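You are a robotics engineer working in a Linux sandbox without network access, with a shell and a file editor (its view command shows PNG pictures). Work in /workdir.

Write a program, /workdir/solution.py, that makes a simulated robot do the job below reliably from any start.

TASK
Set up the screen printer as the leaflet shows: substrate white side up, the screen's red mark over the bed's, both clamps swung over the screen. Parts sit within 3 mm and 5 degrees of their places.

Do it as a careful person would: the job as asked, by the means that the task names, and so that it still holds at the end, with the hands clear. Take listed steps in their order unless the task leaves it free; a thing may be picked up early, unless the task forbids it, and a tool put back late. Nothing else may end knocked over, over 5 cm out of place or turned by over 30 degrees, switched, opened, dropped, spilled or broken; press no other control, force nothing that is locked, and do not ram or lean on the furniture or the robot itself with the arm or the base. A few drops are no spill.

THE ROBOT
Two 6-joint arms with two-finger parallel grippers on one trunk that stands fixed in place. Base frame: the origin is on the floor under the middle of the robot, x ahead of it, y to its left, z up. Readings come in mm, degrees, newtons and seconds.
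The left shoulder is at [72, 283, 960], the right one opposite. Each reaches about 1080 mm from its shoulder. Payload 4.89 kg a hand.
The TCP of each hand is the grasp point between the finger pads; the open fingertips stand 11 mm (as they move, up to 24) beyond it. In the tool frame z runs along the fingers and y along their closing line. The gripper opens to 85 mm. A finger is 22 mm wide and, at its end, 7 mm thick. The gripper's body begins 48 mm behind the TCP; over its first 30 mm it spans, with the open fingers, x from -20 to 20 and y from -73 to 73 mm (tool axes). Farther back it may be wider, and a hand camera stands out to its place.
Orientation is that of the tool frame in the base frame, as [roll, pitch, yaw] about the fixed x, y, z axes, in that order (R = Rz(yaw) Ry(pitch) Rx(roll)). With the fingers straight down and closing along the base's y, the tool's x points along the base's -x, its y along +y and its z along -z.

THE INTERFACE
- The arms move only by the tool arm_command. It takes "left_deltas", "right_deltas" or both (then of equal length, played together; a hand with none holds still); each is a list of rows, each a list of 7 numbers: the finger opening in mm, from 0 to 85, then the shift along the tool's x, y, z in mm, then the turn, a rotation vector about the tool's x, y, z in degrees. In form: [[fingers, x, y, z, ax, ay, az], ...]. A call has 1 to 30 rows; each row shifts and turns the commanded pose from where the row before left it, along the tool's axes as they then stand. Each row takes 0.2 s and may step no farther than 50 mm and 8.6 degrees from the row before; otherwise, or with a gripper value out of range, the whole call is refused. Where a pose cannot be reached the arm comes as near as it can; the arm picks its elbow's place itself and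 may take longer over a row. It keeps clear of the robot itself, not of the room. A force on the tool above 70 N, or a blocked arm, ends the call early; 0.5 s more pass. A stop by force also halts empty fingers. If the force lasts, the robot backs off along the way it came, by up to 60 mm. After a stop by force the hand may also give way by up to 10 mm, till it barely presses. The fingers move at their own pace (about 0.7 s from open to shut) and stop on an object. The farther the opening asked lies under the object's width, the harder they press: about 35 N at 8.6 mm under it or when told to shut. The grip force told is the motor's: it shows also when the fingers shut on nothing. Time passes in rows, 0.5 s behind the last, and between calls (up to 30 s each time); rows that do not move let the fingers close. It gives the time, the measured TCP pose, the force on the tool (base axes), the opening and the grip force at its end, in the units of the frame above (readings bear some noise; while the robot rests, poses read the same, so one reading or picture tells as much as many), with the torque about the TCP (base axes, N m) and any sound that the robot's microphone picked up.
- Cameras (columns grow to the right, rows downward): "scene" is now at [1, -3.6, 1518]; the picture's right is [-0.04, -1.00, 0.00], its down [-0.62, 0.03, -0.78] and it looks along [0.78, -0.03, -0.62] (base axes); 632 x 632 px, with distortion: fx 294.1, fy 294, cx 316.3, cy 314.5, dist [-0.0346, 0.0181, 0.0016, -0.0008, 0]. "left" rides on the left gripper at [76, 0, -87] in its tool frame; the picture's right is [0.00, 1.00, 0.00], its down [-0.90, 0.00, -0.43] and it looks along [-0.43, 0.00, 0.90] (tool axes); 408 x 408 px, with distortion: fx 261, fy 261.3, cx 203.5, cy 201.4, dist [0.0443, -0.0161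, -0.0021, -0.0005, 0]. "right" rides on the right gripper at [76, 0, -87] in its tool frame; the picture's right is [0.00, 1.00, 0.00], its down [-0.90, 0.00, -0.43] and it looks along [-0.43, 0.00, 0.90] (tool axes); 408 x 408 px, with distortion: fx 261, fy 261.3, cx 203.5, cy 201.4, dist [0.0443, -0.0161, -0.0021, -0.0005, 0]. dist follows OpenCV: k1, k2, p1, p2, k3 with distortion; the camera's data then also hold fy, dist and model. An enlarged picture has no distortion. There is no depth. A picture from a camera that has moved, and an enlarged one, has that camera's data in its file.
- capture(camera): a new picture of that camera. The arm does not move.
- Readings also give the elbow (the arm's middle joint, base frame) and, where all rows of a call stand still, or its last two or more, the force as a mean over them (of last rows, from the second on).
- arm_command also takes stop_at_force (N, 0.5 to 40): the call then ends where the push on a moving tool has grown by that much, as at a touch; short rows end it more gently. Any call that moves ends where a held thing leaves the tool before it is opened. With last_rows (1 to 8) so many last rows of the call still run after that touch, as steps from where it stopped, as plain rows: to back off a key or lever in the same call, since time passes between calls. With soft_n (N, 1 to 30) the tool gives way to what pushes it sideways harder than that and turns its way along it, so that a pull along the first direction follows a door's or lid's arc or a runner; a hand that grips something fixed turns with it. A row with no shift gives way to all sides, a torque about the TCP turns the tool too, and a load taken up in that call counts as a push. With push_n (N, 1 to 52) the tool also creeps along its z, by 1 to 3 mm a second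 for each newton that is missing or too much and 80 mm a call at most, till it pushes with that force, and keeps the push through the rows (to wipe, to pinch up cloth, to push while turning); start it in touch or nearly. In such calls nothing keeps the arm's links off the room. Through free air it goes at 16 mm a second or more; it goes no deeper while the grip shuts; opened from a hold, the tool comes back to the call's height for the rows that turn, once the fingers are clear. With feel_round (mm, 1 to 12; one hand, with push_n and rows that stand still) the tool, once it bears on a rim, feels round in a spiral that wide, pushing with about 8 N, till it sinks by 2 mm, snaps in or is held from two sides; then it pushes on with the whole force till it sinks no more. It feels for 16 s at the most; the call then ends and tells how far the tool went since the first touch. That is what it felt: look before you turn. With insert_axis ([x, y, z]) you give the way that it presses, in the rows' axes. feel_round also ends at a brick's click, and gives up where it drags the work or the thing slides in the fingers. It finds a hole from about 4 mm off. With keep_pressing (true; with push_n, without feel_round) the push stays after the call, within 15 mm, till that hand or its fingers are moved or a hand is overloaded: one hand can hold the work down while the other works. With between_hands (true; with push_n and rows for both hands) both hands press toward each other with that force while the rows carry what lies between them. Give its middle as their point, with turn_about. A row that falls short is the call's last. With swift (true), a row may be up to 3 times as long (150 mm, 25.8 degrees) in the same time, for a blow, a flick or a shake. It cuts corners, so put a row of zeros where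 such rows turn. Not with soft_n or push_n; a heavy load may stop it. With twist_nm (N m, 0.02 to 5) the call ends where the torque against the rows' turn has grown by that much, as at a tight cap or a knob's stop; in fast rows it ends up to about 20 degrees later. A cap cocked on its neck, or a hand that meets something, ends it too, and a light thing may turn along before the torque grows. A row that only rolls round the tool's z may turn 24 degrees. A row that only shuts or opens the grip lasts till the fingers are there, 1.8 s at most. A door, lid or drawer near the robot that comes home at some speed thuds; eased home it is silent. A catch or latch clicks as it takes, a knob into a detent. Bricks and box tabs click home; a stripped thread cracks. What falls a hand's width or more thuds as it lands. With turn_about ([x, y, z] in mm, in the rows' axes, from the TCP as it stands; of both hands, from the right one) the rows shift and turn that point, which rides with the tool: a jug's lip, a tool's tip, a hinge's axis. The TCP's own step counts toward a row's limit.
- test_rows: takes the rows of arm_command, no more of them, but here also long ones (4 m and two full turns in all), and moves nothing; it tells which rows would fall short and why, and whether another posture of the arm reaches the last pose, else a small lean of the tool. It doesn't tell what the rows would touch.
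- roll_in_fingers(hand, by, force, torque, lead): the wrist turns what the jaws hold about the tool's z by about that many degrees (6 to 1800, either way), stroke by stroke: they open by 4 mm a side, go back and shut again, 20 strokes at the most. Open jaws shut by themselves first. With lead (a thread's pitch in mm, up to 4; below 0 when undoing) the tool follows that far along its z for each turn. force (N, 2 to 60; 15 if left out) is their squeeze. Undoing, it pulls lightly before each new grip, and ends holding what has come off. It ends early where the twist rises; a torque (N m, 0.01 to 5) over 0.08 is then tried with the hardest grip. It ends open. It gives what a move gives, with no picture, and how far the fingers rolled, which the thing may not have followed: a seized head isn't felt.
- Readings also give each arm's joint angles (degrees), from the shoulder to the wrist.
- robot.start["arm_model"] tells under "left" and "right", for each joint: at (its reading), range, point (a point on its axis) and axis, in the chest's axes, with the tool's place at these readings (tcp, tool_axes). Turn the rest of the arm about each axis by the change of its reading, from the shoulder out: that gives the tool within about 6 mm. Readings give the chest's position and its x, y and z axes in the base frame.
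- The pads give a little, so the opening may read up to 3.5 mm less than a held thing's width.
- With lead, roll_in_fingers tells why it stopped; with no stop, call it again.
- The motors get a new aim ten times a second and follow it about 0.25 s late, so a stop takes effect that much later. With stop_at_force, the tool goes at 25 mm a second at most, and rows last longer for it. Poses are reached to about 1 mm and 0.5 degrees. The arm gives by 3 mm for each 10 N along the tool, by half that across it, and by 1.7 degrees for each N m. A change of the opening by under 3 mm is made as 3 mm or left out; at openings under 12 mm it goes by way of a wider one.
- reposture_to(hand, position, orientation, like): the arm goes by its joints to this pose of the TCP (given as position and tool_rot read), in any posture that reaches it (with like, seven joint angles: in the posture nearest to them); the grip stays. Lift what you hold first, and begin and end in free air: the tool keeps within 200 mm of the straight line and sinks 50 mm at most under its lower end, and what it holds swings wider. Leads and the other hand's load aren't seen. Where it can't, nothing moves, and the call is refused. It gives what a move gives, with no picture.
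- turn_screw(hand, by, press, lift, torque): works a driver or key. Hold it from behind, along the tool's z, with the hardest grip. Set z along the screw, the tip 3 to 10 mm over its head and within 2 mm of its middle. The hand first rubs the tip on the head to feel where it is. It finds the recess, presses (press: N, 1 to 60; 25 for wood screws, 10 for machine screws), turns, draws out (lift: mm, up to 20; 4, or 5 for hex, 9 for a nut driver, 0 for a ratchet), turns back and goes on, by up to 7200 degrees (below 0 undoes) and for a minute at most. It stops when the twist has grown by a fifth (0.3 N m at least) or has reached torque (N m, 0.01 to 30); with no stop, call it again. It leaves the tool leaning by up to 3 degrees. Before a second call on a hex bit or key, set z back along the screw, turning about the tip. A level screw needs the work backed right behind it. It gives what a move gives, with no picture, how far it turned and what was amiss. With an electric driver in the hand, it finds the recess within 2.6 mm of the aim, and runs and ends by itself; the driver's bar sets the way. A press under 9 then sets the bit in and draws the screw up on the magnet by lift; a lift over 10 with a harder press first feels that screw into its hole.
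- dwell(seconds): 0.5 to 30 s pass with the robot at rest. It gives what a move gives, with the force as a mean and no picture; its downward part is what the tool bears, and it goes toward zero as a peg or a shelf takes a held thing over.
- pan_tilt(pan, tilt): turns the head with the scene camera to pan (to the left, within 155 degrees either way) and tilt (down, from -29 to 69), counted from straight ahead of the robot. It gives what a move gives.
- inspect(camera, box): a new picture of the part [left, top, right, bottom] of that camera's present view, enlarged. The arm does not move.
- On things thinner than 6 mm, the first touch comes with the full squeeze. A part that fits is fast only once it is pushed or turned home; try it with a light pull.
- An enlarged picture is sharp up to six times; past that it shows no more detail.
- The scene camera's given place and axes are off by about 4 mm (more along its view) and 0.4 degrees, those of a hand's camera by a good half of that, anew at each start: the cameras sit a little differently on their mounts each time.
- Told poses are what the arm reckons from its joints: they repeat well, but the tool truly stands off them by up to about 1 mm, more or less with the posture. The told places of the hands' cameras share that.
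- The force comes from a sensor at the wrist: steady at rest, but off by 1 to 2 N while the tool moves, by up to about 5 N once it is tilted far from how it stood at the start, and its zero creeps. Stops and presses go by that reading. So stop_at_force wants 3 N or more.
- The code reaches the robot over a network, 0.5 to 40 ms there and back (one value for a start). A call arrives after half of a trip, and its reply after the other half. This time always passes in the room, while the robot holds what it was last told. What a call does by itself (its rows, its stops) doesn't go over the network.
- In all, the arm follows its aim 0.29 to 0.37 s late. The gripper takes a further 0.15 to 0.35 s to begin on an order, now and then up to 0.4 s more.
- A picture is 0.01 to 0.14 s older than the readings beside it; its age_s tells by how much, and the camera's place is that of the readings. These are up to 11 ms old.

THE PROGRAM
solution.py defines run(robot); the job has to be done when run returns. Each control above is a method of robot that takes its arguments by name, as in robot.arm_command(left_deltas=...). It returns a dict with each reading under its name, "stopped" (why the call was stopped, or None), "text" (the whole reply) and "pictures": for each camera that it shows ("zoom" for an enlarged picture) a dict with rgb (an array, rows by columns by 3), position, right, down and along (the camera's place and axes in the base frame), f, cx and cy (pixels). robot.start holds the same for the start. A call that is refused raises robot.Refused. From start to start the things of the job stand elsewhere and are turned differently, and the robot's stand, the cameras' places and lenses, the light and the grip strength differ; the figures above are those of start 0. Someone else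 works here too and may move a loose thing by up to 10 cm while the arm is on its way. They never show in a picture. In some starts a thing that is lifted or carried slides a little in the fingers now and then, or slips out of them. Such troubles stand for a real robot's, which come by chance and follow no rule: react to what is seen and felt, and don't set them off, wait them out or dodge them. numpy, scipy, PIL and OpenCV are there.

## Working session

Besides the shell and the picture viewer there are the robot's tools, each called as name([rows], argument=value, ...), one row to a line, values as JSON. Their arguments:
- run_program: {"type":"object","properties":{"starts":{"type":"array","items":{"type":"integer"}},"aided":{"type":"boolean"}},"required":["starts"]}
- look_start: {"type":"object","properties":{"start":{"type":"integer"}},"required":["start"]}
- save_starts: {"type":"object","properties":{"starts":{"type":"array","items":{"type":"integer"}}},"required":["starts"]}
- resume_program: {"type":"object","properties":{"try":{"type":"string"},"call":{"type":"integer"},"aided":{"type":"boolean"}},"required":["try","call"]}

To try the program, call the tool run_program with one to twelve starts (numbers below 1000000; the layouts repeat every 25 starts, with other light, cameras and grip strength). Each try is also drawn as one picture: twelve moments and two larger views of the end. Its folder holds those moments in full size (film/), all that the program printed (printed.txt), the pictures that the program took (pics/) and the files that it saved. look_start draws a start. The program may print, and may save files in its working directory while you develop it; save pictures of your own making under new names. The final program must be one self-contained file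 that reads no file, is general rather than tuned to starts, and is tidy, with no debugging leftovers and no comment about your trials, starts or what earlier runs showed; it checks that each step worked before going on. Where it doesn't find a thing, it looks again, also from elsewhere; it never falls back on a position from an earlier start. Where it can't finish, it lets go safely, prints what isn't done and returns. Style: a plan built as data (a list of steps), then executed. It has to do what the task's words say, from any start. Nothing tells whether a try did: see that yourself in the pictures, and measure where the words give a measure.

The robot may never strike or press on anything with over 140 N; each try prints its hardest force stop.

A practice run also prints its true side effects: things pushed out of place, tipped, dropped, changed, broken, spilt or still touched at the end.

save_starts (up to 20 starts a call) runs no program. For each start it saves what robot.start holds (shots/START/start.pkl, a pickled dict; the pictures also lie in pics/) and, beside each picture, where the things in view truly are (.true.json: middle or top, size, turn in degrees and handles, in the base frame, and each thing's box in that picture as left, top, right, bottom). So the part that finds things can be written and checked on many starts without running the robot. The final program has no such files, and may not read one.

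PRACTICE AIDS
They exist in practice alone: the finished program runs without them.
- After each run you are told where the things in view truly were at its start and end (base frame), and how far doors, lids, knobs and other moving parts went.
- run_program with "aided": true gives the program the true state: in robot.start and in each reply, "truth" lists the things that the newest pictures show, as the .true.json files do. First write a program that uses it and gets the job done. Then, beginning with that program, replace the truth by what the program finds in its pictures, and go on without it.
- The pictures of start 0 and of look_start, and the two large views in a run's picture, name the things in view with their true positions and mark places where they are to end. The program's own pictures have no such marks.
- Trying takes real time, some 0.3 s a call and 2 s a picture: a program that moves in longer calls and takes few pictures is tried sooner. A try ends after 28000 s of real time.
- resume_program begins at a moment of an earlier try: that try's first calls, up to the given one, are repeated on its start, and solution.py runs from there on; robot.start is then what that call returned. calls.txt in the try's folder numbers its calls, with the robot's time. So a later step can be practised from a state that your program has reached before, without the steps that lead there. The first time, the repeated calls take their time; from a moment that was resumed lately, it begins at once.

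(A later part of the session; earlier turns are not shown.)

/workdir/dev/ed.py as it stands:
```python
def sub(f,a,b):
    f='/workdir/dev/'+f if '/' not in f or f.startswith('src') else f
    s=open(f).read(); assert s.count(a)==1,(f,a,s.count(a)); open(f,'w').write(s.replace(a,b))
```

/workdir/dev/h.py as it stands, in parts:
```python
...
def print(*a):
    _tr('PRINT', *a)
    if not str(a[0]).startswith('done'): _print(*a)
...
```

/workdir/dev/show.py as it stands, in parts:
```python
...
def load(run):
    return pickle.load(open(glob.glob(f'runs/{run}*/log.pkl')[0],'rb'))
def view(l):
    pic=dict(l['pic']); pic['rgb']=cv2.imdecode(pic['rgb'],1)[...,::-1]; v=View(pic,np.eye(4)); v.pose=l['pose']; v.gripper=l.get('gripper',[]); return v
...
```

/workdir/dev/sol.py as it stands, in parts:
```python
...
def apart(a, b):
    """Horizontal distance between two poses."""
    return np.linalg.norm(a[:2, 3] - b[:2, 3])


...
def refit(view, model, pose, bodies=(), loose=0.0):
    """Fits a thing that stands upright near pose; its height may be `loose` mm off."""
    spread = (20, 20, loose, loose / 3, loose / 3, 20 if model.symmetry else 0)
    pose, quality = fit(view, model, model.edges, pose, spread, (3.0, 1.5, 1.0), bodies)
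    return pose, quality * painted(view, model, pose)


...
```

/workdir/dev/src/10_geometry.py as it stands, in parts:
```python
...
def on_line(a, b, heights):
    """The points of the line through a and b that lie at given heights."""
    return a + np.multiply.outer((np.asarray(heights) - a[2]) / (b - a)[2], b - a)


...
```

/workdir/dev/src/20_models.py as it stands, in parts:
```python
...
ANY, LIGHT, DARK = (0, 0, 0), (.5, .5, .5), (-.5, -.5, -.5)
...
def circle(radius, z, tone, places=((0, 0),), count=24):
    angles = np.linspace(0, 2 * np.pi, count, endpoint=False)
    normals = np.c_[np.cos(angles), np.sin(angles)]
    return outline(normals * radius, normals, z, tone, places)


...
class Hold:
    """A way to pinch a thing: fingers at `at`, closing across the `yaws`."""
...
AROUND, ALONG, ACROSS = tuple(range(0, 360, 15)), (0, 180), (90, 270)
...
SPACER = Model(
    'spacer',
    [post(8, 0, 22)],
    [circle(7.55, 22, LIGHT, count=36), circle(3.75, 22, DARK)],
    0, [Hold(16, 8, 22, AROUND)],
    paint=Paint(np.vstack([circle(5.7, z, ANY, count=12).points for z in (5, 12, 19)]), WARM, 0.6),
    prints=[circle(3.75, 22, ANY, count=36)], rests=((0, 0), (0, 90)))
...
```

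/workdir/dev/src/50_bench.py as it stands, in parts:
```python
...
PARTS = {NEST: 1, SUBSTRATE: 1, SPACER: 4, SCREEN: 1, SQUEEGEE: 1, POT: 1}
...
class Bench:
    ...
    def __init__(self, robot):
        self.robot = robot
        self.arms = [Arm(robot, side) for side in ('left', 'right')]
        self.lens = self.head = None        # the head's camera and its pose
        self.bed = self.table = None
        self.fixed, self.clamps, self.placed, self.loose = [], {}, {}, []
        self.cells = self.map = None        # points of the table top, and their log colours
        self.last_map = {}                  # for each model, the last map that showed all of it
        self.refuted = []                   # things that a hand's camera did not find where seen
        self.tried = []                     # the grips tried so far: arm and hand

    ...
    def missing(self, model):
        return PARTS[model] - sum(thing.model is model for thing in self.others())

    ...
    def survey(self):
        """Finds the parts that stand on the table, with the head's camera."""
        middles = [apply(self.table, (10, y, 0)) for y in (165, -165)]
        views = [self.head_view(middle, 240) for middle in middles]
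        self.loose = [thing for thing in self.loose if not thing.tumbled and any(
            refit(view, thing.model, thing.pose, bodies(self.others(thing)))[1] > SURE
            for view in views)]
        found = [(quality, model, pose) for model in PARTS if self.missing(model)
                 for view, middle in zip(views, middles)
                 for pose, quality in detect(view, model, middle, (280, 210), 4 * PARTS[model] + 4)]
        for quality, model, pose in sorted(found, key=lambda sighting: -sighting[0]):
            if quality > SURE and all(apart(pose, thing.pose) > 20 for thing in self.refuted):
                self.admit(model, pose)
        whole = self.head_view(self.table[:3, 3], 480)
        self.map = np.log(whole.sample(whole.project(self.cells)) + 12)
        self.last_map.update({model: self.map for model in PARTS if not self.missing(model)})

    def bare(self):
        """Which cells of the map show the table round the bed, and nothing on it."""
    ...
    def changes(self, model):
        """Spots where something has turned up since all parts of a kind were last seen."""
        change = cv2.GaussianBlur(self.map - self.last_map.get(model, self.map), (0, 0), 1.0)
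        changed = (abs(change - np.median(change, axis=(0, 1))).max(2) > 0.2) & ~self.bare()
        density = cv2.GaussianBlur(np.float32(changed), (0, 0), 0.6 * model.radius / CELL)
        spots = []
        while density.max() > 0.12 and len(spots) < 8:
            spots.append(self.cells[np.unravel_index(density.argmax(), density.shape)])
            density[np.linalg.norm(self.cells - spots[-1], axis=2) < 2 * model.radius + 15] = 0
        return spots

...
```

```bash
cd /workdir && cat dev/src/80_job.py; cat dev/h.py dev/drop.py dev/tr.sh dev/t12.py; ls; ls tries 2>/dev/null | tail -20
```

```text
# ----------------------------------------------------------------- the job
# A step's `attempt` makes one move toward its end, and tells whether that is reached.

def sits_at(bench, thing, place):
    """Whether a hand's camera shows a thing at a place on the bed, from one side or another."""
    spot = apply(bench.bed @ place, thing.model.middle)
    here = [arm for arm in bench.arms if not arm.parked]
    arm = here[0] if here else bench.arm_for(spot)
    goal = arm.bed @ place
    return any(sight(bench, arm, thing, goal) and apart(thing.pose, goal) < 2
               and twist(thing.pose, goal) < 3
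               for _ in chain(here, islice(bench.viewpoints(arm, spot, 120), 2)))


@dataclass
class Find:
    """Finds the printer."""
    what: str

    def attempt(self, bench):
        bench.find_printer()
        return True


@dataclass(eq=False)
class Put:
    """Puts a part in its place on the bed, lowering it `depth` into or onto what holds it."""
    what: str
    model: Model
    place: np.ndarray
    depth: float

    def attempt(self, bench):
        bench.survey()
        if bench.missing(self.model):
            if self.confirm(bench):
                return True
            bench.search(self.model)
        parts = [thing for thing in bench.loose if thing.model is self.model]
        if not parts:
            raise Trouble(f'no {self.model.name} is to be seen')
        turns = np.arange(0, 360, self.model.symmetry or 15)
        places = [bench.bed @ self.place @ frame(yaw=yaw) for yaw in turns]
        carry, direct = plan_move(bench, parts, places)
        if not direct:
            transfer(bench, carry)
            return False
        carry.goal = carry.arm.bed @ inverse(bench.bed) @ carry.goal
        transfer(bench, carry, self.depth)
        if not self.confirm(bench):
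            raise Trouble(f'the {self.model.name} does not sit right')
        return True

    def confirm(self, bench):
        bench.placed.pop(self, None)
        if sits_at(bench, Thing(self.model, bench.bed @ self.place), self.place):
            bench.placed[self] = Thing(self.model, bench.bed @ self.place)
        return self in bench.placed


@dataclass
class Swing:
    """Turns a clamp about its pivot to an angle."""
    what: str
    side: str
    angle: float

    def attempt(self, bench):
        clamp, pivot = bench.clamps[self.side], frame((*PIVOTS[self.side], 0))

        def arc(bed):
            """The moves about the pivot that take the clamp from where it is to its angle."""
            turn = wrap(heading(bed) + self.angle - heading(clamp.pose))
            return np.array([bed @ pivot @ frame(yaw=yaw) @ inverse(bed @ pivot)
                             for yaw in np.linspace(0, turn, 2 + int(abs(turn) / 3.5))])

        def follows(arm, grip):
            hands = way @ clamp.pose @ grip.grasp
            rolls = arm.posture(hands)[1]
            return arm.strain(hands).max() < np.inf and abs(np.diff(rolls)).max() < 20

        way = arc(bench.bed)
        carry = plan_carry(bench, clamp, [way[-1] @ clamp.pose], follows)
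        if carry is None:
            raise Trouble('the clamp is out of reach')
        arm = carry.arm
        take_hold(bench, carry)
        arm.follow(list(arc(arm.bed)[1:] @ arm.pose))
        clamp.pose = arm.pose @ carry.held
        let_go(arm, carry.grip.opening)
        if not self.confirm(bench):
            raise Trouble('the clamp is not all the way over')
        return True

    def confirm(self, bench):
        return sits_at(bench, bench.clamps[self.side], frame((*PIVOTS[self.side], 0), self.angle))


@dataclass
class Recheck:
    """Looks whether an earlier step still holds, and repeats it if not."""
    step: object

    @property
    def what(self):
        return f'{self.step.what}, checked again'

    def attempt(self, bench):
        return self.step.confirm(bench) or self.step.attempt(bench)


UNDER_SCREEN = [
    Put('substrate in the nest', SUBSTRATE, frame((0, 0, 10)), depth=3),
    *(Put(f'spacer on pin {number}', SPACER, frame((*pin, 0)), depth=35)
      for number, pin in enumerate(PINS, 1)),
]
AFTER_SCREEN = [
    Swing('left clamp over the screen', 'left', 90),
    Swing('right clamp over the screen', 'right', -90),
    Put('squeegee in its slot', SQUEEGEE, frame((*SLOT, 0), 90), depth=6),
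    Put('paste pot in its ring', POT, frame((*RING, 0)), depth=6),
]
PLAN = [
    Find('printer found'),
    Put("nest in the bed's frame", NEST, frame(yaw=90), depth=3),
    *UNDER_SCREEN,
    *map(Recheck, UNDER_SCREEN),
    Put('screen on the pins', SCREEN, frame((0, 0, 22)), depth=13),
    *AFTER_SCREEN,
    *map(Recheck, AFTER_SCREEN),
]
ATTEMPTS = 12


def carry_out(step, bench):
    """Tries a step until it is done, withdrawing the arms after any trouble."""
    for _ in range(ATTEMPTS):
        try:
            if step.attempt(bench):
                return True
        except (Trouble, bench.robot.Refused) as trouble:
            print(f'{step.what}: {trouble}')
            withdraw(bench)
    return False


def run(robot):
    bench, left = Bench(robot), list(PLAN)
    try:
        while left and carry_out(left[0], bench):
            print('done:', left.pop(0).what)
        withdraw(bench)
    except (Trouble, robot.Refused) as trouble:
        print('the arms could not be withdrawn:', trouble)
    for step in left:
        if step is left[0] or not isinstance(step, Recheck):
            print('NOT done:', step.what)
# ---- dev harness (never part of the final program)
import pickle, time, traceback, sys as _sys
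np.set_printoptions(precision=2, suppress=True, linewidth=220)
_LOG = []; _OUT = open('trace.txt', 'w'); _T0 = time.process_time(); _CLOCK = [0]; _TRUTH = {}
def _tr(*a):
    _OUT.write(f'[{_CLOCK[0]:.0f}s {time.process_time()-_T0:.0f}c] ' + ' '.join(str(x) for x in a) + '\n'); _OUT.flush()
_print = print
def print(*a):
    _tr('PRINT', *a)
    if not str(a[0]).startswith('done'): _print(*a)
def _p(P): return np.r_[P[:3, 3], change_of(frame(yaw=-heading(P)) @ P)[3:5], heading(P)]
class _Robot:
    def __init__(s, r): s._r = r; s.start = r.start; s.Refused = r.Refused; s.n = 0
    def __getattr__(s, name):
        def call(**kw):
            r = getattr(s._r, name)(**kw); s.n += 1
            if 'clock' in r: _CLOCK[0] = r['clock']
            if r.get('truth'): _TRUTH['now'] = r['truth']
            if name == 'inspect':
                _LOG.append(dict(n=s.n, cam=kw['camera'], pic={k: (cv2.imencode('.jpg', v[..., ::-1], [1, 96])[1] if k == 'rgb' else v) for k, v in r['pictures']['zoom'].items()}, truth=r.get('truth'), fits=[], by=_sys._getframe(2).f_code.co_name + '<' + _sys._getframe(3).f_code.co_name))
                _tr('  pic', len(_LOG) - 1, 'call', s.n, kw['camera'], _LOG[-1]['by'])
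            elif name == 'arm_command':
                h = 'left' if 'left_deltas' in kw else 'right'
                _tr('   cmd', s.n, h[0], len(kw[h + '_deltas']), {k: v for k, v in kw.items() if 'deltas' not in k} or '', r[h + '_position'], r[h + '_tool_rot'], 'F', r[h + '_wrist_force'], 'op', r[h + '_opening'], r[h + '_gripper_force'], (r['stopped'] or '').split('; the commanded')[0].replace('the force on the tool changed by as much as was asked', 'TOUCH'), [l for l in r['text'].split('\n') if not l.startswith(('left', 'right', 'chest', 'head', 'clock', 'stopped'))] or '')
            return r
        return call
_fit = fit
def fit(view, model, edges, pose, spread, reaches, bodies=(), axes=None):
    P, q = _fit(view, model, edges, pose, spread, reaches, bodies, axes)
    if _LOG and hasattr(view, 'k'):
        _LOG[view.k]['fits'].append((model.name, edges is model.marks, pose, P, q)); _LOG[view.k]['pose'] = view.pose; _LOG[view.k]['gripper'] = view.gripper
        if _sys._getframe(1).f_code.co_name not in ('refit', 'calibrate', '<listcomp>', '<genexpr>', 'fitted'): _tr('    fit', model.name, 'q %.2f' % q, _p(P), 'moved', change_of(inverse(pose) @ P))
    return P, q
_zoom = zoom
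def zoom(*a):
    v = _zoom(*a); v.k = len(_LOG) - 1; _LOG[-1]['pose'] = v.pose; return v
def _wrap(owner, name, after):
    f = getattr(owner, name) if owner else globals()[name]
    def g(*a, **k):
        r = f(*a, **k); after(r, *a); return r
    setattr(owner, name, g) if owner else globals().__setitem__(name, g)
_wrap(Bench, 'calibrate', lambda r, b, arm: _tr('CAL', arm.side, change_of(arm.mount), 'bed', _p(arm.bed)))
_wrap(Bench, 'touch', lambda r, b, arm, spot: _tr('touch', r))
_wrap(Bench, 'survey', lambda r, b, *a: _tr('SURVEY', [(t.model.name[-6:], *[int(round(x)) for x in _p(t.pose)[[0, 1, 2, 5]]]) for t in b.loose]))
_wrap(Arm, 'settle', lambda r, arm, goal: _tr('  settled', np.r_[arm.pose[:3, 3] - goal[:3, 3], change_of(arm.pose @ inverse(goal))[3:]]))
_wrap(None, 'seat', lambda r, b, c, d: _tr('SEATED', c.thing.model.name))
_take = take_hold
def take_hold(bench, c):
    _tr('TAKE', c.thing.model.name, c.arm.side, 'w', c.grip.width, c.grip.opening, 'cost %.1f' % c.cost, 'TUMBLED' * c.thing.tumbled, 'from', _p(c.thing.pose @ c.grip.grasp), 'to', _p(c.goal @ c.grip.grasp)); return _take(bench, c)
_wrap(None, 'measure_grip', lambda r, c: _tr('  held', change_of(c.held @ c.grip.grasp)))
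_wrap(Bench, 'changes', lambda r, b, m: (_tr('CHANGES', m.name, np.array(r)), _LOG[-1].update(map=b.map.astype('f2'), last=b.last_map.get(m, b.map).astype('f2'), table=b.table)))
def _tum(r, views, m, foot, eye, *a):
    _tr('TUMBLED', m.name, 'q %.2f' % r[1], apply(r[0], m.middle), 'up', r[0][2, :3], 'pics', [v.k for v in views]); _LOG[-1]['tum'] = (m.name, [v.k for v in views], foot, eye, r, [(t.model.name, t.pose) for t in _B[0].others()])
_wrap(None, 'find_tumbled', _tum)
_wrap(Bench, 'strays', lambda r, b, m: _tr('STRAYS', np.array(r)))
_wrap(None, 'plan_room', lambda r, b, p: _tr('PRINT making room:', r.thing.model.name))
_B = []
_wrap(Bench, '__init__', lambda r, b, *a: _B.append(b))
_wrap(None, 'sight', lambda r, b, arm, t, p: _tr('  sight', t.model.name, r))
_wrap(None, 'climb', lambda r, views, m, *a: (len(views) == 1 and _tr('    climb q %.2f' % r[1], _p(r[0])), [_LOG[v.k].update(climb=(m.name, r)) for v in views]))
_run = run
def run(robot):
    try: _run(_Robot(robot))
    except Exception: _print(traceback.format_exc()[-900:]); _tr(traceback.format_exc())
    finally:
        _print(f'sim {_CLOCK[0]:.0f}s cpu {time.process_time()-_T0:.0f}s pics {len(_LOG)}'); pickle.dump(_LOG, open('log.pkl', 'wb'))
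# ---- practice only: lets parts fall on the way, to test the recovery
_DP = 0.75; _DM = None
_DR = {'rows': None, 'done': set(), 'rng': None}
_seat0 = seat
def seat(bench, carry, depth):
    if _DR['rng'] is None: _DR['rng'] = np.random.default_rng(int(bench.robot.start['pictures']['scene']['rgb'].sum()))
    key = len(bench.placed)
    if key not in _DR['done']:
        _DR['done'].add(key)
        if _DR['rng'].random() < _DP and (_DM is None or carry.thing.model.name in _DM):
            _DR['rows'] = int(3 + _DR['rng'].random() * (4 + apart(carry.goal, carry.thing.pose) / 25))
    try: return _seat0(bench, carry, depth)
    finally: _DR['rows'] = None
_play0 = Arm.play
def _play(arm, rows, **o):
    n = _DR['rows']
    if n is None or o: return _play0(arm, rows, **o)
    if n >= len(rows): _DR['rows'] -= len(rows); return _play0(arm, rows, **o)
    _DR['rows'] = None; keep = arm.opening; k = max(0, n - 2)
    rr = [[keep if i < k else min(85.0, keep + 15), *map(float, r)] for i, r in enumerate(list(rows[:n + 1]))]
    arm.reading = arm.robot.arm_command(**{arm.side + '_deltas': rr[:30]})
    _play0(arm, [np.zeros(6)] * 2); _tr('DROPPED at', _p(arm.pose))
    raise Trouble('(test drop)')
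Arm.play = _play
#!/bin/bash
grep -E "TAKE|PRINT|CHANGES|TUMBLED|DROPPED|climb|held \[" runs/$1/trace.txt | grep -v "NOT done" | sed -E 's/ +/ /g; s/; the commanded pose.*//; s/(climb q [0-9.]+).*/\1/; s/([0-9]{2,})\.[0-9]{0,2}/\1/g; s/ PRINT//; s/ -?0\. / 0 /g' | cut -c1-150
from tum import *
class B(Bench):
    def __init__(s): pass
ims=[]
for f in sorted(glob.glob(f'runs/{sys.argv[1]}/log.pkl')):
    log=pickle.load(open(f,'rb')); tr=open(f.replace('log.pkl','trace.txt')).read()
    names=[l.split('CHANGES ')[1].split(' [')[0] for l in tr.split('\n') if 'CHANGES' in l]; last=None
    for l,n in zip([l for l in log if 'map' in l],names):
        b=B(); b.map=l['map'].astype('f4'); b.table=l['table']; m=MM[n]; b.last_map={m:l['last'].astype('f4')}
        b.cells=apply(b.table, np.mgrid[-330:330:CELL, -420:420:CELL, :1].T[0]); b.floor_seen=lambda *s:0
        sp=b.changes(m); st=b.strays(m)
        if last is not None and sp and np.linalg.norm(last-sp[0])<4: continue
        last=sp[0] if sp else None
        im=(np.exp(b.map)-12).clip(0,255).astype('u1')[...,::-1].copy(); im[b.bare()]=im[b.bare()]//2+np.uint8([0,0,100])
        for L,c in ((sp,(0,255,0)),(st,(255,0,255))):
          for i,s in enumerate(L):
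            x,y,_=apply(inverse(b.table),s); u=(int((x+330)/2),int((y+420)/2)); cv2.circle(im,u,10 if c[0] else 7,c,1); cv2.putText(im,str(i),(u[0]+8,u[1]-8*(c[0]>0)+8),0,.4,c,1)
        im=np.ascontiguousarray(im); cv2.putText(im,f'{f[9:16]} {n}',(3,14),0,.5,(0,255,255),1); ims.append(im)
print(len(ims)); ims=[ims[i] for i in np.linspace(0,len(ims)-1,12).astype(int)]; cv2.imwrite('dev/m.png',np.vstack([np.hstack(ims[:6]),np.hstack(ims[6:])]))
dev
pics
runs
shots
solution.py
start0
```

```bash
cd /workdir/dev && cp -r src src_v3 && cat > /tmp/e1.py <<'EOF'
from ed import sub
sub('src/20_models.py', """    [circle(7.55, 22, LIGHT, count=36), circle(3.75, 22, DARK)],
    0, [Hold(16, 8, 22, AROUND)],
""", """    [circle(7.9, 22, LIGHT, count=36), circle(3.75, 22, DARK)],
    0, [Hold(16, 8, 22, AROUND)],
    [circle(7.55, 22, LIGHT, count=36), circle(3.75, 22, DARK)],
""")
sub('src/10_geometry.py', """    \"\"\"The points of the line through a and b that lie at given heights.\"\"\"
    return a + np.multiply.outer((np.asarray(heights) - a[2]) / (b - a)[2], b - a)
""", """    \"\"\"The points of the lines through a and b that lie at given heights.\"\"\"
    return a + ((heights - a[..., 2]) / (b - a)[..., 2])[..., None] * (b - a)
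""")
sub('src/50_bench.py', """        self.last_map.update({model: self.map for model in PARTS if not self.missing(model)})
""", """        for model in PARTS:
            if model not in self.last_map or not self.missing(model):
                self.last_map[model] = self.map
""")
sub('src/50_bench.py', """        change = cv2.GaussianBlur(self.map - self.last_map.get(model, self.map), (0, 0), 1.0)
        changed = (abs(change - np.median(change, axis=(0, 1))).max(2) > 0.2) & ~self.bare()
""", """        change = cv2.GaussianBlur(self.map - self.last_map[model], (0, 0), 1.0)
        changed = (abs(change - np.median(change, axis=(0, 1))).max(2) > 0.2) & ~self.bare()
""")
EOF
python3 /tmp/e1.py; cat t14.py; cat tum.py | head -40; ls ../runs | tail -30
```

```text
from show import *
import dataclasses
YEL=(.5,.5,-1)
V={'light':[circle(7.55,22,LIGHT,count=36),circle(3.75,22,DARK)],
   'any':[circle(7.55,22,ANY,count=36),circle(3.75,22,DARK)],
   'r8':[circle(7.9,22,LIGHT,count=36),circle(3.75,22,DARK)],
   'mix':[circle(7.8,22,(1,.5,-.75),count=36),circle(3.75,22,DARK)],
   'warm':[circle(7.8,22,WARM,count=36),circle(3.75,22,DARK)],
   'any8':[circle(7.8,22,ANY,count=36),circle(3.75,22,DARK)]}
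T={n:[] for n in V}; F={n:[] for n in V}
for f in sorted(glob.glob('runs/01[5-9]*/log.pkl')):
    log=pickle.load(open(f,'rb')); ks=[k for k,l in enumerate(log) if l['cam']=='scene'][1:3]
    bed=[x[3] for x in log[0]['fits'] if x[0]=='printer bed'][-1]
    for k in ks:
        v=view(log[k]); seen=[]
        for n,_,p0,p,q in log[k]['fits']:
            x,y,_=apply(inverse(bed),p[:3,3])
            if n!='spacer' or any(apart(p,s)<5 for s in seen) or not(-250<x<330 and abs(y)<350): continue
            seen.append(p); true=np.percentile(v.tint(apply(p,SPACER.paint.points),WARM),75)>.7 and -200<x<195 and q>.45
            for name,e in V.items():
                m=dataclasses.replace(SPACER,edges=e); qq=refit(v,m,p)[1]; (T if true else F)[name].append((qq,f[5:16],k,p[:2,3].round()))
np.set_printoptions(precision=2)
for n in V: print(n,len(T[n]),'true',np.sort([t[0] for t in T[n]])[:12],'false',np.sort([t[0] for t in F[n]])[::-1][:8])
print(sorted(T['light'],key=lambda t:t[0])[:8]); print(sorted(F['light'],key=lambda t:-t[0])[:8])
from show import *
def drawr(v,m,p,im=None,col=(0,255,0)):
    if im is None: im=v.rgb[...,::-1].clip(0,255).astype('u1').copy()
    pts,ways,a,b,sh=ridges(m); eye=apply(inverse(p),v.pose[:3,3]); A,B=dot(eye-pts,a)>0,dot(eye-pts,b)>0
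    for u in v.project(apply(p,pts[np.where(sh,A|B,A^B)])): cv2.circle(im,tuple(np.round(u.clip(-2000,2000)*8).astype(int)),6,col,-1,cv2.LINE_AA,3)
    return im
def cases(pat):
    for f in sorted(glob.glob(f'runs/{pat}/log.pkl')):
        log=pickle.load(open(f,'rb')); last=None
        for l in log:
            if 'tum' in l:
                n,ks,foot,eye,r,others=l['tum'][:6]
                if last is not None and last[0]==n and np.linalg.norm(last[1]-foot)<3: continue
                last=(n,foot); yield f.split('/')[1],log,MM[n],ks,foot,eye,r,others
if __name__=='__main__':
    ims=[]
    for run,log,m,ks,foot,eye,r,others in cases(sys.argv[1]):
        for k in ks[:2]:
            im=drawr(view(log[k]),m,r[0]); cv2.putText(im,f'{run[-7:]} {k} {m.name[-6:]} {r[1]:.2f} z{apply(r[0],m.middle)[2]:.0f}',(3,16),0,.55,(0,255,255),1); ims.append(im)
    a=int(sys.argv[2]) if len(sys.argv)>2 else 0
    print(len(ims)); mont(ims[a:a+30],'dev/m.png',6,320)
015_start0
015_start1
015_start11
015_start2
015_start4
015_start7
016_start25
016_start26
016_start27
016_start28
016_start30
016_start31
017_start25
017_start26
017_start28
017_start29
017_start32
017_start33
018_start26
018_start28
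018_start34
018_start35
018_start36
018_start50
019_start50
019_start52
019_start55
019_start56
019_start57
019_start59
  File "/tmp/e1.py", line 1, in <module>
    from ed import sub
ModuleNotFoundError: No module named 'ed'
```

```bash
cd /workdir/dev && python3 - <<'EOF'
from ed import sub
sub('src/20_models.py', """    [circle(7.55, 22, LIGHT, count=36), circle(3.75, 22, DARK)],
    0, [Hold(16, 8, 22, AROUND)],
""", """    [circle(7.9, 22, LIGHT, count=36), circle(3.75, 22, DARK)],
    0, [Hold(16, 8, 22, AROUND)],
    [circle(7.55, 22, LIGHT, count=36), circle(3.75, 22, DARK)],
""")
sub('src/50_bench.py', """        self.last_map.update({model: self.map for model in PARTS if not self.missing(model)})
""", """        self.surveys.append(({model: self.missing(model) for model in PARTS}, self.map))
""")
sub('src/50_bench.py', """        self.last_map = {}                  # for each model, the last map that showed all of it
""", """        self.surveys = []                   # of each: how many parts it missed, and its map
""")
sub('src/50_bench.py', """        \"\"\"Spots where something has turned up since all parts of a kind were last seen.\"\"\"
        change = cv2.GaussianBlur(self.map - self.last_map.get(model, self.map), (0, 0), 1.0)
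""", """        \"\"\"Spots where something has turned up since the most parts of a kind were last seen.\"\"\"
        _, earlier = min(reversed(self.surveys), key=lambda survey: survey[0][model])
        change = cv2.GaussianBlur(self.map - earlier, (0, 0), 1.0)
""")
sub('src/50_bench.py', "len(spots) < 8:", "len(spots) < 12:")
sub('h.py', "last=b.last_map.get(m, b.map).astype('f2')", "last=min(reversed(b.surveys), key=lambda s: s[0][m])[1].astype('f2')")
sub('t12.py', "b.last_map={m:l['last'].astype('f4')}", "b.surveys=[({m:0},l['last'].astype('f4'))]")
EOF
./build.sh dev/h.py dev/drop.py; cat show.py; cat > t15.py <<'EOF'
from show import *
import dataclasses
OLD=dataclasses.replace(SPACER,edges=SPACER.marks)
R=[]
for f in sorted(glob.glob('runs/01[6-9]*/log.pkl')):
    log=pickle.load(open(f,'rb'))
    for k,l in enumerate(log):
        if l['cam']=='scene' or not l['by'].startswith('sight') and 'sight' not in l['by']: continue
        fs=[x for x in l['fits'] if x[0]=='spacer']
        if not fs: continue
        p=fs[-1][3]; v=view(l)
        bod=[]
        a=refit(v,OLD,p)[1]; P,b=refit(v,SPACER,p)
        R.append((a,b,fs[-1][4],apart(P,p),p[2,3],f[5:16],k))
A=np.array([r[:5] for r in R]); np.set_printoptions(precision=2,suppress=True,linewidth=200)
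good=A[:,2]>.6
print(len(A),good.sum()); 
for i,n in enumerate(('old','new','marks','shift')): print(n,np.percentile(A[good,i],[0,1,5,25,50,75,100]))
print([ (round(r[0],2),round(r[1],2),round(r[2],2),round(r[4]),r[5],r[6]) for r in sorted([r for r in R if r[2]>.6],key=lambda r:r[1])[:12]])
print([ (round(r[0],2),round(r[1],2),round(r[2],2),round(r[4]),r[5],r[6]) for r in sorted([r for r in R if r[2]<=.6],key=lambda r:-r[1])[:12]])
EOF
cd /workdir && python3 dev/t15.py
```

```text
import sys, pickle; sys.path.insert(0,'dev')
from tv import *
import glob
MM={m.name:m for m in (BED,LEAFLET,CLAMP,*PARTS)}
def load(run):
    return pickle.load(open(glob.glob(f'runs/{run}*/log.pkl')[0],'rb'))
def view(l):
    pic=dict(l['pic']); pic['rgb']=cv2.imdecode(pic['rgb'],1)[...,::-1]; v=View(pic,np.eye(4)); v.pose=l['pose']; v.gripper=l.get('gripper',[]); return v
def render(l,k,last=True):
    v=view(l); im=cv2.imdecode(l['pic']['rgb'],1); f=l['fits']
    if l['cam']=='scene': f=[x for x in f if x[4]>.5]
    elif f: f=[f[-1]] if last and f[-1][1] else [max(f,key=lambda x:x[4])]
    for n,mk,p0,p,q in f: draw(v,MM[n],p,(255,0,255) if q<.5 else (0,255,0),im,MM[n].marks if mk else None)
    cv2.putText(im,f"{k} {l['by'][:22]} {f[0][4] if f else 0:.2f}",(3,16),0,.55,(0,255,255),1)
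    return im
if __name__=='__main__':
    log=load(sys.argv[1]); ks=eval(sys.argv[2]) if len(sys.argv)>2 else range(len(log))
    cols=int(sys.argv[3]) if len(sys.argv)>3 else 4
    mont([render(log[k],k) for k in ks if k<len(log)],'dev/m.png',cols,min(480,1900//cols))Traceback (most recent call last):
  File "/workdir/dev/t15.py", line 16, in <module>
    good=A[:,2]>.6
         ~^^^^^
IndexError: too many indices for array: array is 1-dimensional, but 2 were indexed
```

```bash
cd /workdir && grep -m12 " pic " runs/019_start50/trace.txt | tail -3; grep " pic " runs/019_start50/trace.txt | awk '{print $NF}' | sort | uniq -c
```

```text
[84s 43c]   pic 9 call 32 scene zoom<head_view
[114s 43c]   pic 10 call 34 right zoom<look
[120s 44c]   pic 11 call 36 right zoom<look
     61 zoom<head_view
    109 zoom<look
```

```bash
cd /workdir && sed -i "s/if l\['cam'\]=='scene' or not l\['by'\].startswith('sight') and 'sight' not in l\['by'\]: continue/if l['cam']=='scene' or not l['fits'] or not l['fits'][-1][1]: continue/" dev/t15.py && python3 dev/t15.py
```

```text
841 432
old [0.1  0.64 0.72 0.9  0.97 1.   1.  ]
new [0.1  0.63 0.73 0.85 0.93 0.98 1.  ]
marks [0.63 0.65 0.8  0.92 0.98 1.   1.  ]
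shift [0.01 0.03 0.09 0.19 0.26 0.32 0.61]
[(np.float64(0.12), np.float64(0.1), np.float64(0.63), 739, '016_start28', 173), (np.float64(0.1), np.float64(0.12), np.float64(0.63), 739, '016_start28', 116), (np.float64(0.58), np.float64(0.57), np.float64(0.67), 739, '019_start57', 115), (np.float64(0.72), np.float64(0.59), np.float64(1.0), 755, '017_start33', 32), (np.float64(0.63), np.float64(0.63), np.float64(0.7), 755, '017_start32', 92), (np.float64(0.66), np.float64(0.64), np.float64(0.98), 756, '017_start32', 32), (np.float64(0.78), np.float64(0.64), np.float64(1.0), 755, '017_start32', 90), (np.float64(0.67), np.float64(0.65), np.float64(0.68), 756, '017_start26', 92), (np.float64(0.67), np.float64(0.67), np.float64(0.65), 740, '019_start52', 123), (np.float64(0.78), np.float64(0.67), np.float64(0.98), 755, '019_start57', 61), (np.float64(0.68), np.float64(0.67), np.float64(1.0), 755, '017_start32', 39), (np.float64(0.79), np.float64(0.67), np.float64(1.0), 755, '017_start32', 95)]
[(np.float64(0.62), np.float64(0.77), np.float64(0.6), 756, '019_start59', 89), (np.float64(0.35), np.float64(0.42), np.float64(0.33), 740, '019_start52', 122), (np.float64(0.3), np.float64(0.4), np.float64(0.32), 740, '019_start52', 93), (np.float64(0.48), np.float64(0.38), np.float64(0.48), 739, '016_start25', 93), (np.float64(0.37), np.float64(0.38), np.float64(0.37), 739, '019_start57', 183), (np.float64(0.38), np.float64(0.38), np.float64(0.4), 739, '016_start28', 210), (np.float64(0.32), np.float64(0.37), np.float64(0.33), 740, '019_start52', 57), (np.float64(0.38), np.float64(0.36), np.float64(0.38), 739, '016_start28', 54), (np.float64(0.35), np.float64(0.35), np.float64(0.35), 739, '016_start28', 193), (np.float64(0.32), np.float64(0.35), np.float64(0.4), 739, '019_start57', 196),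 (np.float64(0.42), np.float64(0.35), np.float64(0.35), 739, '019_start57', 211), (np.float64(0.37), np.float64(0.34), np.float64(0.4), 739, '016_start28', 115)]
```

run_program(starts=[57,51,53,54,58,60])

```text
start 57: the program ran to its end; ended at 1358 s after 651 calls; force stops 0; side effects: none; picture: runs/020_start57/film.png
truly, at the start (base frame, mm): vacuum nest middle [732.0, -183.0, 746.0], turned 97.0 degrees; blank substrate middle [654.0, -92.0, 745.0], turned 159.0 degrees; spacer middle [587.0, 170.0, 751.0], turned 72.0 degrees; spacer middle [648.0, 309.0, 751.0], turned 140.0 degrees; spacer middle [864.0, 283.0, 751.0], turned -103.0 degrees; spacer middle [925.0, -23.0, 751.0], turned 16.0 degrees; printing screen middle [756.0, 232.0, 747.0], turned 96.0 degrees; squeegee middle [647.0, 67.0, 756.0], turned 33.0 degrees; paste pot middle [878.0, -214.0, 758.0], turned -5.0 degrees; red probe middle [649.0, -384.0, 749.0], turned 0.0 degrees; right swing clamp middle [776.0, -92.0, 803.0], turned to 0.0 degrees (shut 0.0, open 90.0); red probe middle [649.0, -426.0, 749.0], turned 0.0 degrees; red probe middle [649.0, -468.0, 749.0], turned 0.0 degrees; red probe middle [649.0, -510.0, 749.0], turned 0.0 degrees; left swing clamp middle [776.0, 92.0, 803.0], turned to 0.0 degrees (shut 0.0, open 90.0); probe board middle [830.0, -431.0, 751.0], turned 0.0 degrees
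truly, at the end (base frame, mm): vacuum nest middle [785.0, 0.0, 762.0], turned -90.0 degrees; blank substrate middle [785.0, -1.0, 771.0], turned 180.0 degrees; spacer middle [839.0, 61.0, 767.0], turned 72.0 degrees; spacer middle [731.0, 62.0, 767.0], turned 119.0 degrees; spacer middle [839.0, -62.0, 767.0], turned 177.0 degrees; printing screen middle [785.0, 0.0, 785.0], turned -90.0 degrees; squeegee middle [879.0, 20.0, 772.0], turned 90.0 degrees; paste pot middle [872.0, -92.0, 774.0], turned -76.0 degrees; red probe middle [649.0, -510.0, 749.0], turned 0.0 degrees; red probe middle [649.0, -468.0, 749.0], turned 0.0 degrees; thumb nut middle [660.0, -572.0, 747.0], turned -90.0 degrees; red probe middle [649.0, -426.0, 749.0], turned 0.0 degrees; red probe middle [649.0, -384.0, 749.0], turned 0.0 degrees; needle guard middle [660.0, -660.0, 753.0], turned -90.0 degrees
truly, parts that move: right swing clamp turns from 0 (shut) to 90 (open) degrees: 0 at the start, 0 to 89.4 on the way, 89.4 at the end; left swing clamp turns from 0 (shut) to 90 (open) degrees: 0 at the start, 0 to 89.5 on the way, 89.5 at the end
nest in the bed's frame: (test drop)
substrate in the nest: (test drop)
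spacer on pin 1: (test drop)
spacer on pin 1: stopped in row 14 (left hand): the held thing left the tool; the commanded pose is now the measured one
spacer on pin 1: stopped in row 8 (left hand): the held thing left the tool; the commanded pose is now the measured one
spacer on pin 2: (test drop)
spacer on pin 3: (test drop)
spacer on pin 4: (test drop)
screen on the pins: (test drop)
squeegee in its slot: (test drop)
paste pot in its ring: (test drop)
sim 1358s cpu 203s pics 202

start 51: the program ran to its end; ended at 1206 s after 563 calls; force stops 0; side effects: none; picture: runs/020_start51/film.png
truly, at the start (base frame, mm): vacuum nest middle [779.0, -368.0, 746.0], turned -132.0 degrees; blank substrate middle [969.0, -360.0, 745.0], turned -58.0 degrees; spacer middle [633.0, 119.0, 751.0], turned 40.0 degrees; spacer middle [677.0, -81.0, 751.0], turned -2.0 degrees; spacer middle [634.0, -206.0, 751.0], turned 163.0 degrees; spacer middle [723.0, -40.0, 751.0], turned 119.0 degrees; printing screen middle [846.0, 127.0, 747.0], turned -164.0 degrees; squeegee middle [724.0, -112.0, 756.0], turned -96.0 degrees; paste pot middle [991.0, -148.0, 758.0], turned 125.0 degrees; red probe middle [699.0, -484.0, 749.0], turned 0.0 degrees; red probe middle [699.0, -526.0, 749.0], turned 0.0 degrees; right swing clamp middle [826.0, -192.0, 803.0], turned to 0.0 degrees (shut 0.0, open 90.0); red probe middle [699.0, -568.0, 749.0], turned 0.0 degrees; left swing clamp middle [826.0, -8.0, 803.0], turned to 0.0 degrees (shut 0.0, open 90.0); red probe middle [699.0, -610.0, 749.0], turned 0.0 degrees
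truly, at the end (base frame, mm): spacer middle [889.0, -162.0, 767.0], turned 24.0 degrees; spacer middle [889.0, -38.0, 767.0], turned -65.0 degrees; spacer middle [781.0, -37.0, 767.0], turned 147.0 degrees; spacer middle [781.0, -162.0, 767.0], turned 174.0 degrees; printing screen middle [836.0, -100.0, 785.0], turned -90.0 degrees; squeegee middle [929.0, -80.0, 772.0], turned -91.0 degrees; paste pot middle [923.0, -192.0, 774.0], turned 80.0 degrees
truly, parts that move: right swing clamp turns from 0 (shut) to 90 (open) degrees: 0 at the start, 0 to 90 on the way, 90 at the end; left swing clamp turns from 0 (shut) to 90 (open) degrees: 0 at the start, 0 to 89.6 on the way, 89.6 at the end
nest in the bed's frame: (test drop)
spacer on pin 1: (test drop)
spacer on pin 1: stopped in row 23 (right hand): the held thing left the tool; the commanded pose is now the measured one
spacer on pin 3: (test drop)
spacer on pin 4: (test drop)
spacer on pin 4: stopped in row 6 (left hand): the held thing left the tool; the commanded pose is now the measured one
screen on the pins: (test drop)
squeegee in its slot: (test drop)
paste pot in its ring: (test drop)
sim 1206s cpu 194s pics 178

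start 53: the program ran to its end; ended at 1521 s after 685 calls; force stops 0; side effects: none; picture: runs/020_start53/film.png
truly, at the start (base frame, mm): vacuum nest middle [777.0, -210.0, 746.0], turned 115.0 degrees; blank substrate middle [753.0, -117.0, 745.0], turned -136.0 degrees; spacer middle [771.0, 196.0, 751.0], turned -124.0 degrees; spacer middle [745.0, 124.0, 751.0], turned -110.0 degrees; spacer middle [699.0, 331.0, 751.0], turned 48.0 degrees; spacer middle [779.0, 260.0, 751.0], turned 19.0 degrees; printing screen middle [932.0, 256.0, 747.0], turned -6.0 degrees; squeegee middle [732.0, 24.0, 756.0], turned -80.0 degrees; paste pot middle [933.0, -129.0, 758.0], turned -20.0 degrees; left swing clamp middle [876.0, 142.0, 803.0], turned to 0.0 degrees (shut 0.0, open 90.0); red probe middle [749.0, -334.0, 749.0], turned 0.0 degrees
truly, at the end (base frame, mm): spacer middle [831.0, -12.0, 767.0], turned 44.0 degrees; spacer middle [939.0, -13.0, 767.0], turned -155.0 degrees; spacer middle [831.0, 111.0, 767.0], turned 57.0 degrees; spacer middle [939.0, 112.0, 767.0], turned 5.0 degrees; printing screen middle [886.0, 49.0, 785.0], turned -90.0 degrees; squeegee middle [979.0, 70.0, 772.0], turned 90.0 degrees; paste pot middle [973.0, -42.0, 774.0], turned -33.0 degrees
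truly, parts that move: left swing clamp turns from 0 (shut) to 90 (open) degrees: 0 at the start, 0 to 89.9 on the way, 89.9 at the end; right swing clamp turns from 0 (shut) to 90 (open) degrees: 0 at the start, 0 to 89.6 on the way, 89.6 at the end
nest in the bed's frame: (test drop)
nest in the bed's frame: stopped in row 13 (left hand): the held thing left the tool; the commanded pose is now the measured one
nest in the bed's frame: the vacuum nest is not where it was
nest in the bed's frame: stopped in row 13 (right hand): the held thing left the tool; the commanded pose is now the measured one
spacer on pin 1: (test drop)
spacer on pin 1: the hand met something on its way
spacer on pin 1: the hand met something on its way
spacer on pin 1: stopped in row 6 (left hand): the held thing left the tool; the commanded pose is now the measured one
spacer on pin 2: stopped in row 5 (right hand): the held thing left the tool; the commanded pose is now the measured one
spacer on pin 2: stopped in row 6 (right hand): the held thing left the tool; the commanded pose is now the measured one
screen on the pins: (test drop)
squeegee in its slot: (test drop)
paste pot in its ring: (test drop)
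sim 1521s cpu 274s pics 220

start 54: the program ran to its end; ended at 1472 s after 629 calls; force stops 0; side effects: none; picture: runs/020_start54/film.png
truly, at the start (base frame, mm): vacuum nest middle [1005.0, -36.0, 746.0], turned -85.0 degrees; blank substrate middle [703.0, -65.0, 745.0], turned -166.0 degrees; spacer middle [763.0, 162.0, 751.0], turned -176.0 degrees; spacer middle [739.0, 52.0, 751.0], turned 144.0 degrees; spacer middle [735.0, 272.0, 751.0], turned 22.0 degrees; spacer middle [702.0, 227.0, 751.0], turned 128.0 degrees; printing screen middle [876.0, 233.0, 747.0], turned -174.0 degrees; squeegee middle [753.0, -278.0, 756.0], turned -25.0 degrees; paste pot middle [824.0, -180.0, 758.0], turned -93.0 degrees; red probe middle [699.0, -384.0, 749.0], turned 0.0 degrees; right swing clamp middle [826.0, -92.0, 803.0], turned to 0.0 degrees (shut 0.0, open 90.0); red probe middle [699.0, -426.0, 749.0], turned 0.0 degrees; red probe middle [699.0, -468.0, 749.0], turned 0.0 degrees; red probe middle [699.0, -510.0, 749.0], turned 0.0 degrees; probe board middle [880.0, -431.0, 751.0], turned 0.0 degrees; thumb nut middle [710.0, -572.0, 747.0], turned -90.0 degrees
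truly, at the end (base frame, mm): blank substrate middle [835.0, 0.0, 771.0], turned -180.0 degrees; spacer middle [781.0, 61.0, 767.0], turned -44.0 degrees; spacer middle [889.0, -62.0, 767.0], turned 162.0 degrees; spacer middle [889.0, 61.0, 767.0], turned -121.0 degrees; spacer middle [781.0, -62.0, 767.0], turned -175.0 degrees; printing screen middle [835.0, 0.0, 785.0], turned -90.0 degrees; squeegee middle [929.0, 20.0, 772.0], turned 90.0 degrees; paste pot middle [922.0, -92.0, 774.0], turned 71.0 degrees
truly, parts that move: right swing clamp turns from 0 (shut) to 90 (open) degrees: 0 at the start, 0 to 89.5 on the way, 89.5 at the end; left swing clamp turns from 0 (shut) to 90 (open) degrees: 0 at the start, 0 to 89.9 on the way, 89.9 at the end
nest in the bed's frame: stopped in row 8 (right hand): the held thing left the tool; the commanded pose is now the measured one
nest in the bed's frame: the vacuum nest is not where it was
spacer on pin 1: (test drop)
spacer on pin 2: (test drop)
spacer on pin 3: stopped in row 5 (left hand): the held thing left the tool; the commanded pose is now the measured one
spacer on pin 3: stopped in row 6 (left hand): the held thing left the tool; the commanded pose is now the measured one
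screen on the pins: (test drop)
paste pot in its ring: (test drop)
sim 1472s cpu 372s pics 198

start 58: the program ran to its end; ended at 742 s after 297 calls; force stops 0; side effects: none; picture: runs/020_start58/film.png
truly, at the start (base frame, mm): vacuum nest middle [693.0, -133.0, 746.0], turned 48.0 degrees; blank substrate middle [911.0, -150.0, 745.0], turned -95.0 degrees; spacer middle [685.0, 98.0, 751.0], turned 97.0 degrees; spacer middle [637.0, 229.0, 751.0], turned 50.0 degrees; spacer middle [658.0, -14.0, 751.0], turned 55.0 degrees; spacer middle [943.0, 26.0, 751.0], turned -98.0 degrees; printing screen middle [758.0, 267.0, 747.0], turned 68.0 degrees; squeegee middle [630.0, 63.0, 756.0], turned -119.0 degrees; paste pot middle [761.0, -231.0, 758.0], turned 24.0 degrees; red probe middle [649.0, -334.0, 749.0], turned 0.0 degrees; red probe middle [649.0, -376.0, 749.0], turned 0.0 degrees; red probe middle [649.0, -418.0, 749.0], turned 0.0 degrees; left swing clamp middle [776.0, 142.0, 803.0], turned to 0.0 degrees (shut 0.0, open 90.0); red probe middle [649.0, -460.0, 749.0], turned 0.0 degrees; right swing clamp middle [776.0, -42.0, 803.0], turned to 0.0 degrees (shut 0.0, open 90.0); thumb nut middle [660.0, -522.0, 747.0], turned -90.0 degrees
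truly, at the end (base frame, mm): vacuum nest middle [785.0, 50.0, 762.0], turned 90.0 degrees; blank substrate middle [934.0, -160.0, 745.0], turned -89.0 degrees; spacer middle [685.0, 98.0, 751.0], turned 97.0 degrees; spacer middle [637.0, 229.0, 751.0], turned 50.0 degrees; spacer middle [658.0, -14.0, 751.0], turned 55.0 degrees; spacer middle [943.0, 26.0, 751.0], turned -98.0 degrees; printing screen middle [758.0, 267.0, 747.0], turned 68.0 degrees; squeegee middle [630.0, 63.0, 756.0], turned -119.0 degrees; paste pot middle [761.0, -231.0, 758.0], turned 24.0 degrees; thumb nut middle [660.0, -522.0, 747.0], turned -90.0 degrees; red probe middle [649.0, -460.0, 749.0], turned 0.0 degrees; needle guard middle [660.0, -610.0, 753.0], turned -90.0 degrees; red probe middle [649.0, -418.0, 749.0], turned 0.0 degrees; red probe middle [649.0, -376.0, 749.0], turned 0.0 degrees
truly, parts that move: left swing clamp turns from 0 (shut) to 90 (open) degrees: 0 at the start, 0 to 0 on the way, 0 at the end; right swing clamp turns from 0 (shut) to 90 (open) degrees: 0 at the start, 0 to 0 on the way, 0 at the end
nest in the bed's frame: (test drop)
substrate in the nest: the substrate cannot be gripped where it lies
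substrate in the nest: the substrate cannot be gripped where it lies
substrate in the nest: the substrate cannot be gripped where it lies
substrate in the nest: the substrate cannot be gripped where it lies
substrate in the nest: the substrate cannot be gripped where it lies
substrate in the nest: the substrate cannot be gripped where it lies
substrate in the nest: the substrate cannot be gripped where it lies
substrate in the nest: the substrate cannot be gripped where it lies
substrate in the nest: the substrate cannot be gripped where it lies
NOT done: substrate in the nest
NOT done: spacer on pin 1
NOT done: spacer on pin 2
NOT done: spacer on pin 3
NOT done: spacer on pin 4
NOT done: screen on the pins
NOT done: left clamp over the screen
NOT done: right clamp over the screen
NOT done: squeegee in its slot
NOT done: paste pot in its ring
sim 742s cpu 197s pics 113

start 60: the program ran to its end; ended at 1023 s after 491 calls; force stops 0; side effects: none; picture: runs/020_start60/film.png
truly, at the start (base frame, mm): vacuum nest middle [856.0, -272.0, 746.0], turned -12.0 degrees; blank substrate middle [768.0, -383.0, 745.0], turned 10.0 degrees; spacer middle [683.0, -78.0, 751.0], turned 109.0 degrees; spacer middle [716.0, 71.0, 751.0], turned -30.0 degrees; spacer middle [697.0, 123.0, 751.0], turned 14.0 degrees; spacer middle [747.0, -87.0, 751.0], turned 32.0 degrees; printing screen middle [898.0, 130.0, 747.0], turned 165.0 degrees; squeegee middle [689.0, -253.0, 756.0], turned 120.0 degrees; paste pot middle [898.0, -397.0, 758.0], turned 89.0 degrees; right swing clamp middle [825.0, -192.0, 803.0], turned to 0.0 degrees (shut 0.0, open 90.0); left swing clamp middle [826.0, -8.0, 803.0], turned to 0.0 degrees (shut 0.0, open 90.0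); red probe middle [699.0, -484.0, 749.0], turned 0.0 degrees; red probe middle [699.0, -526.0, 749.0], turned 0.0 degrees
truly, at the end (base frame, mm): spacer middle [889.0, -162.0, 767.0], turned 109.0 degrees; spacer middle [781.0, -39.0, 767.0], turned -106.0 degrees; spacer middle [889.0, -39.0, 767.0], turned -16.0 degrees; spacer middle [781.0, -163.0, 767.0], turned -174.0 degrees; printing screen middle [835.0, -100.0, 785.0], turned -90.0 degrees; squeegee middle [929.0, -81.0, 772.0], turned 90.0 degrees; paste pot middle [922.0, -192.0, 774.0], turned 90.0 degrees
truly, parts that move: right swing clamp turns from 0 (shut) to 90 (open) degrees: 0 at the start, 0 to 90 on the way, 90 at the end; left swing clamp turns from 0 (shut) to 90 (open) degrees: 0 at the start, 0 to 89.7 on the way, 89.7 at the end
nest in the bed's frame: the vacuum nest is not where it was
nest in the bed's frame: (test drop)
substrate in the nest: (test drop)
spacer on pin 2: (test drop)
spacer on pin 3: (test drop)
spacer on pin 4: (test drop)
screen on the pins: (test drop)
screen on the pins: there is no clear way for the arm
paste pot in its ring: (test drop)
sim 1023s cpu 192s pics 150
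```

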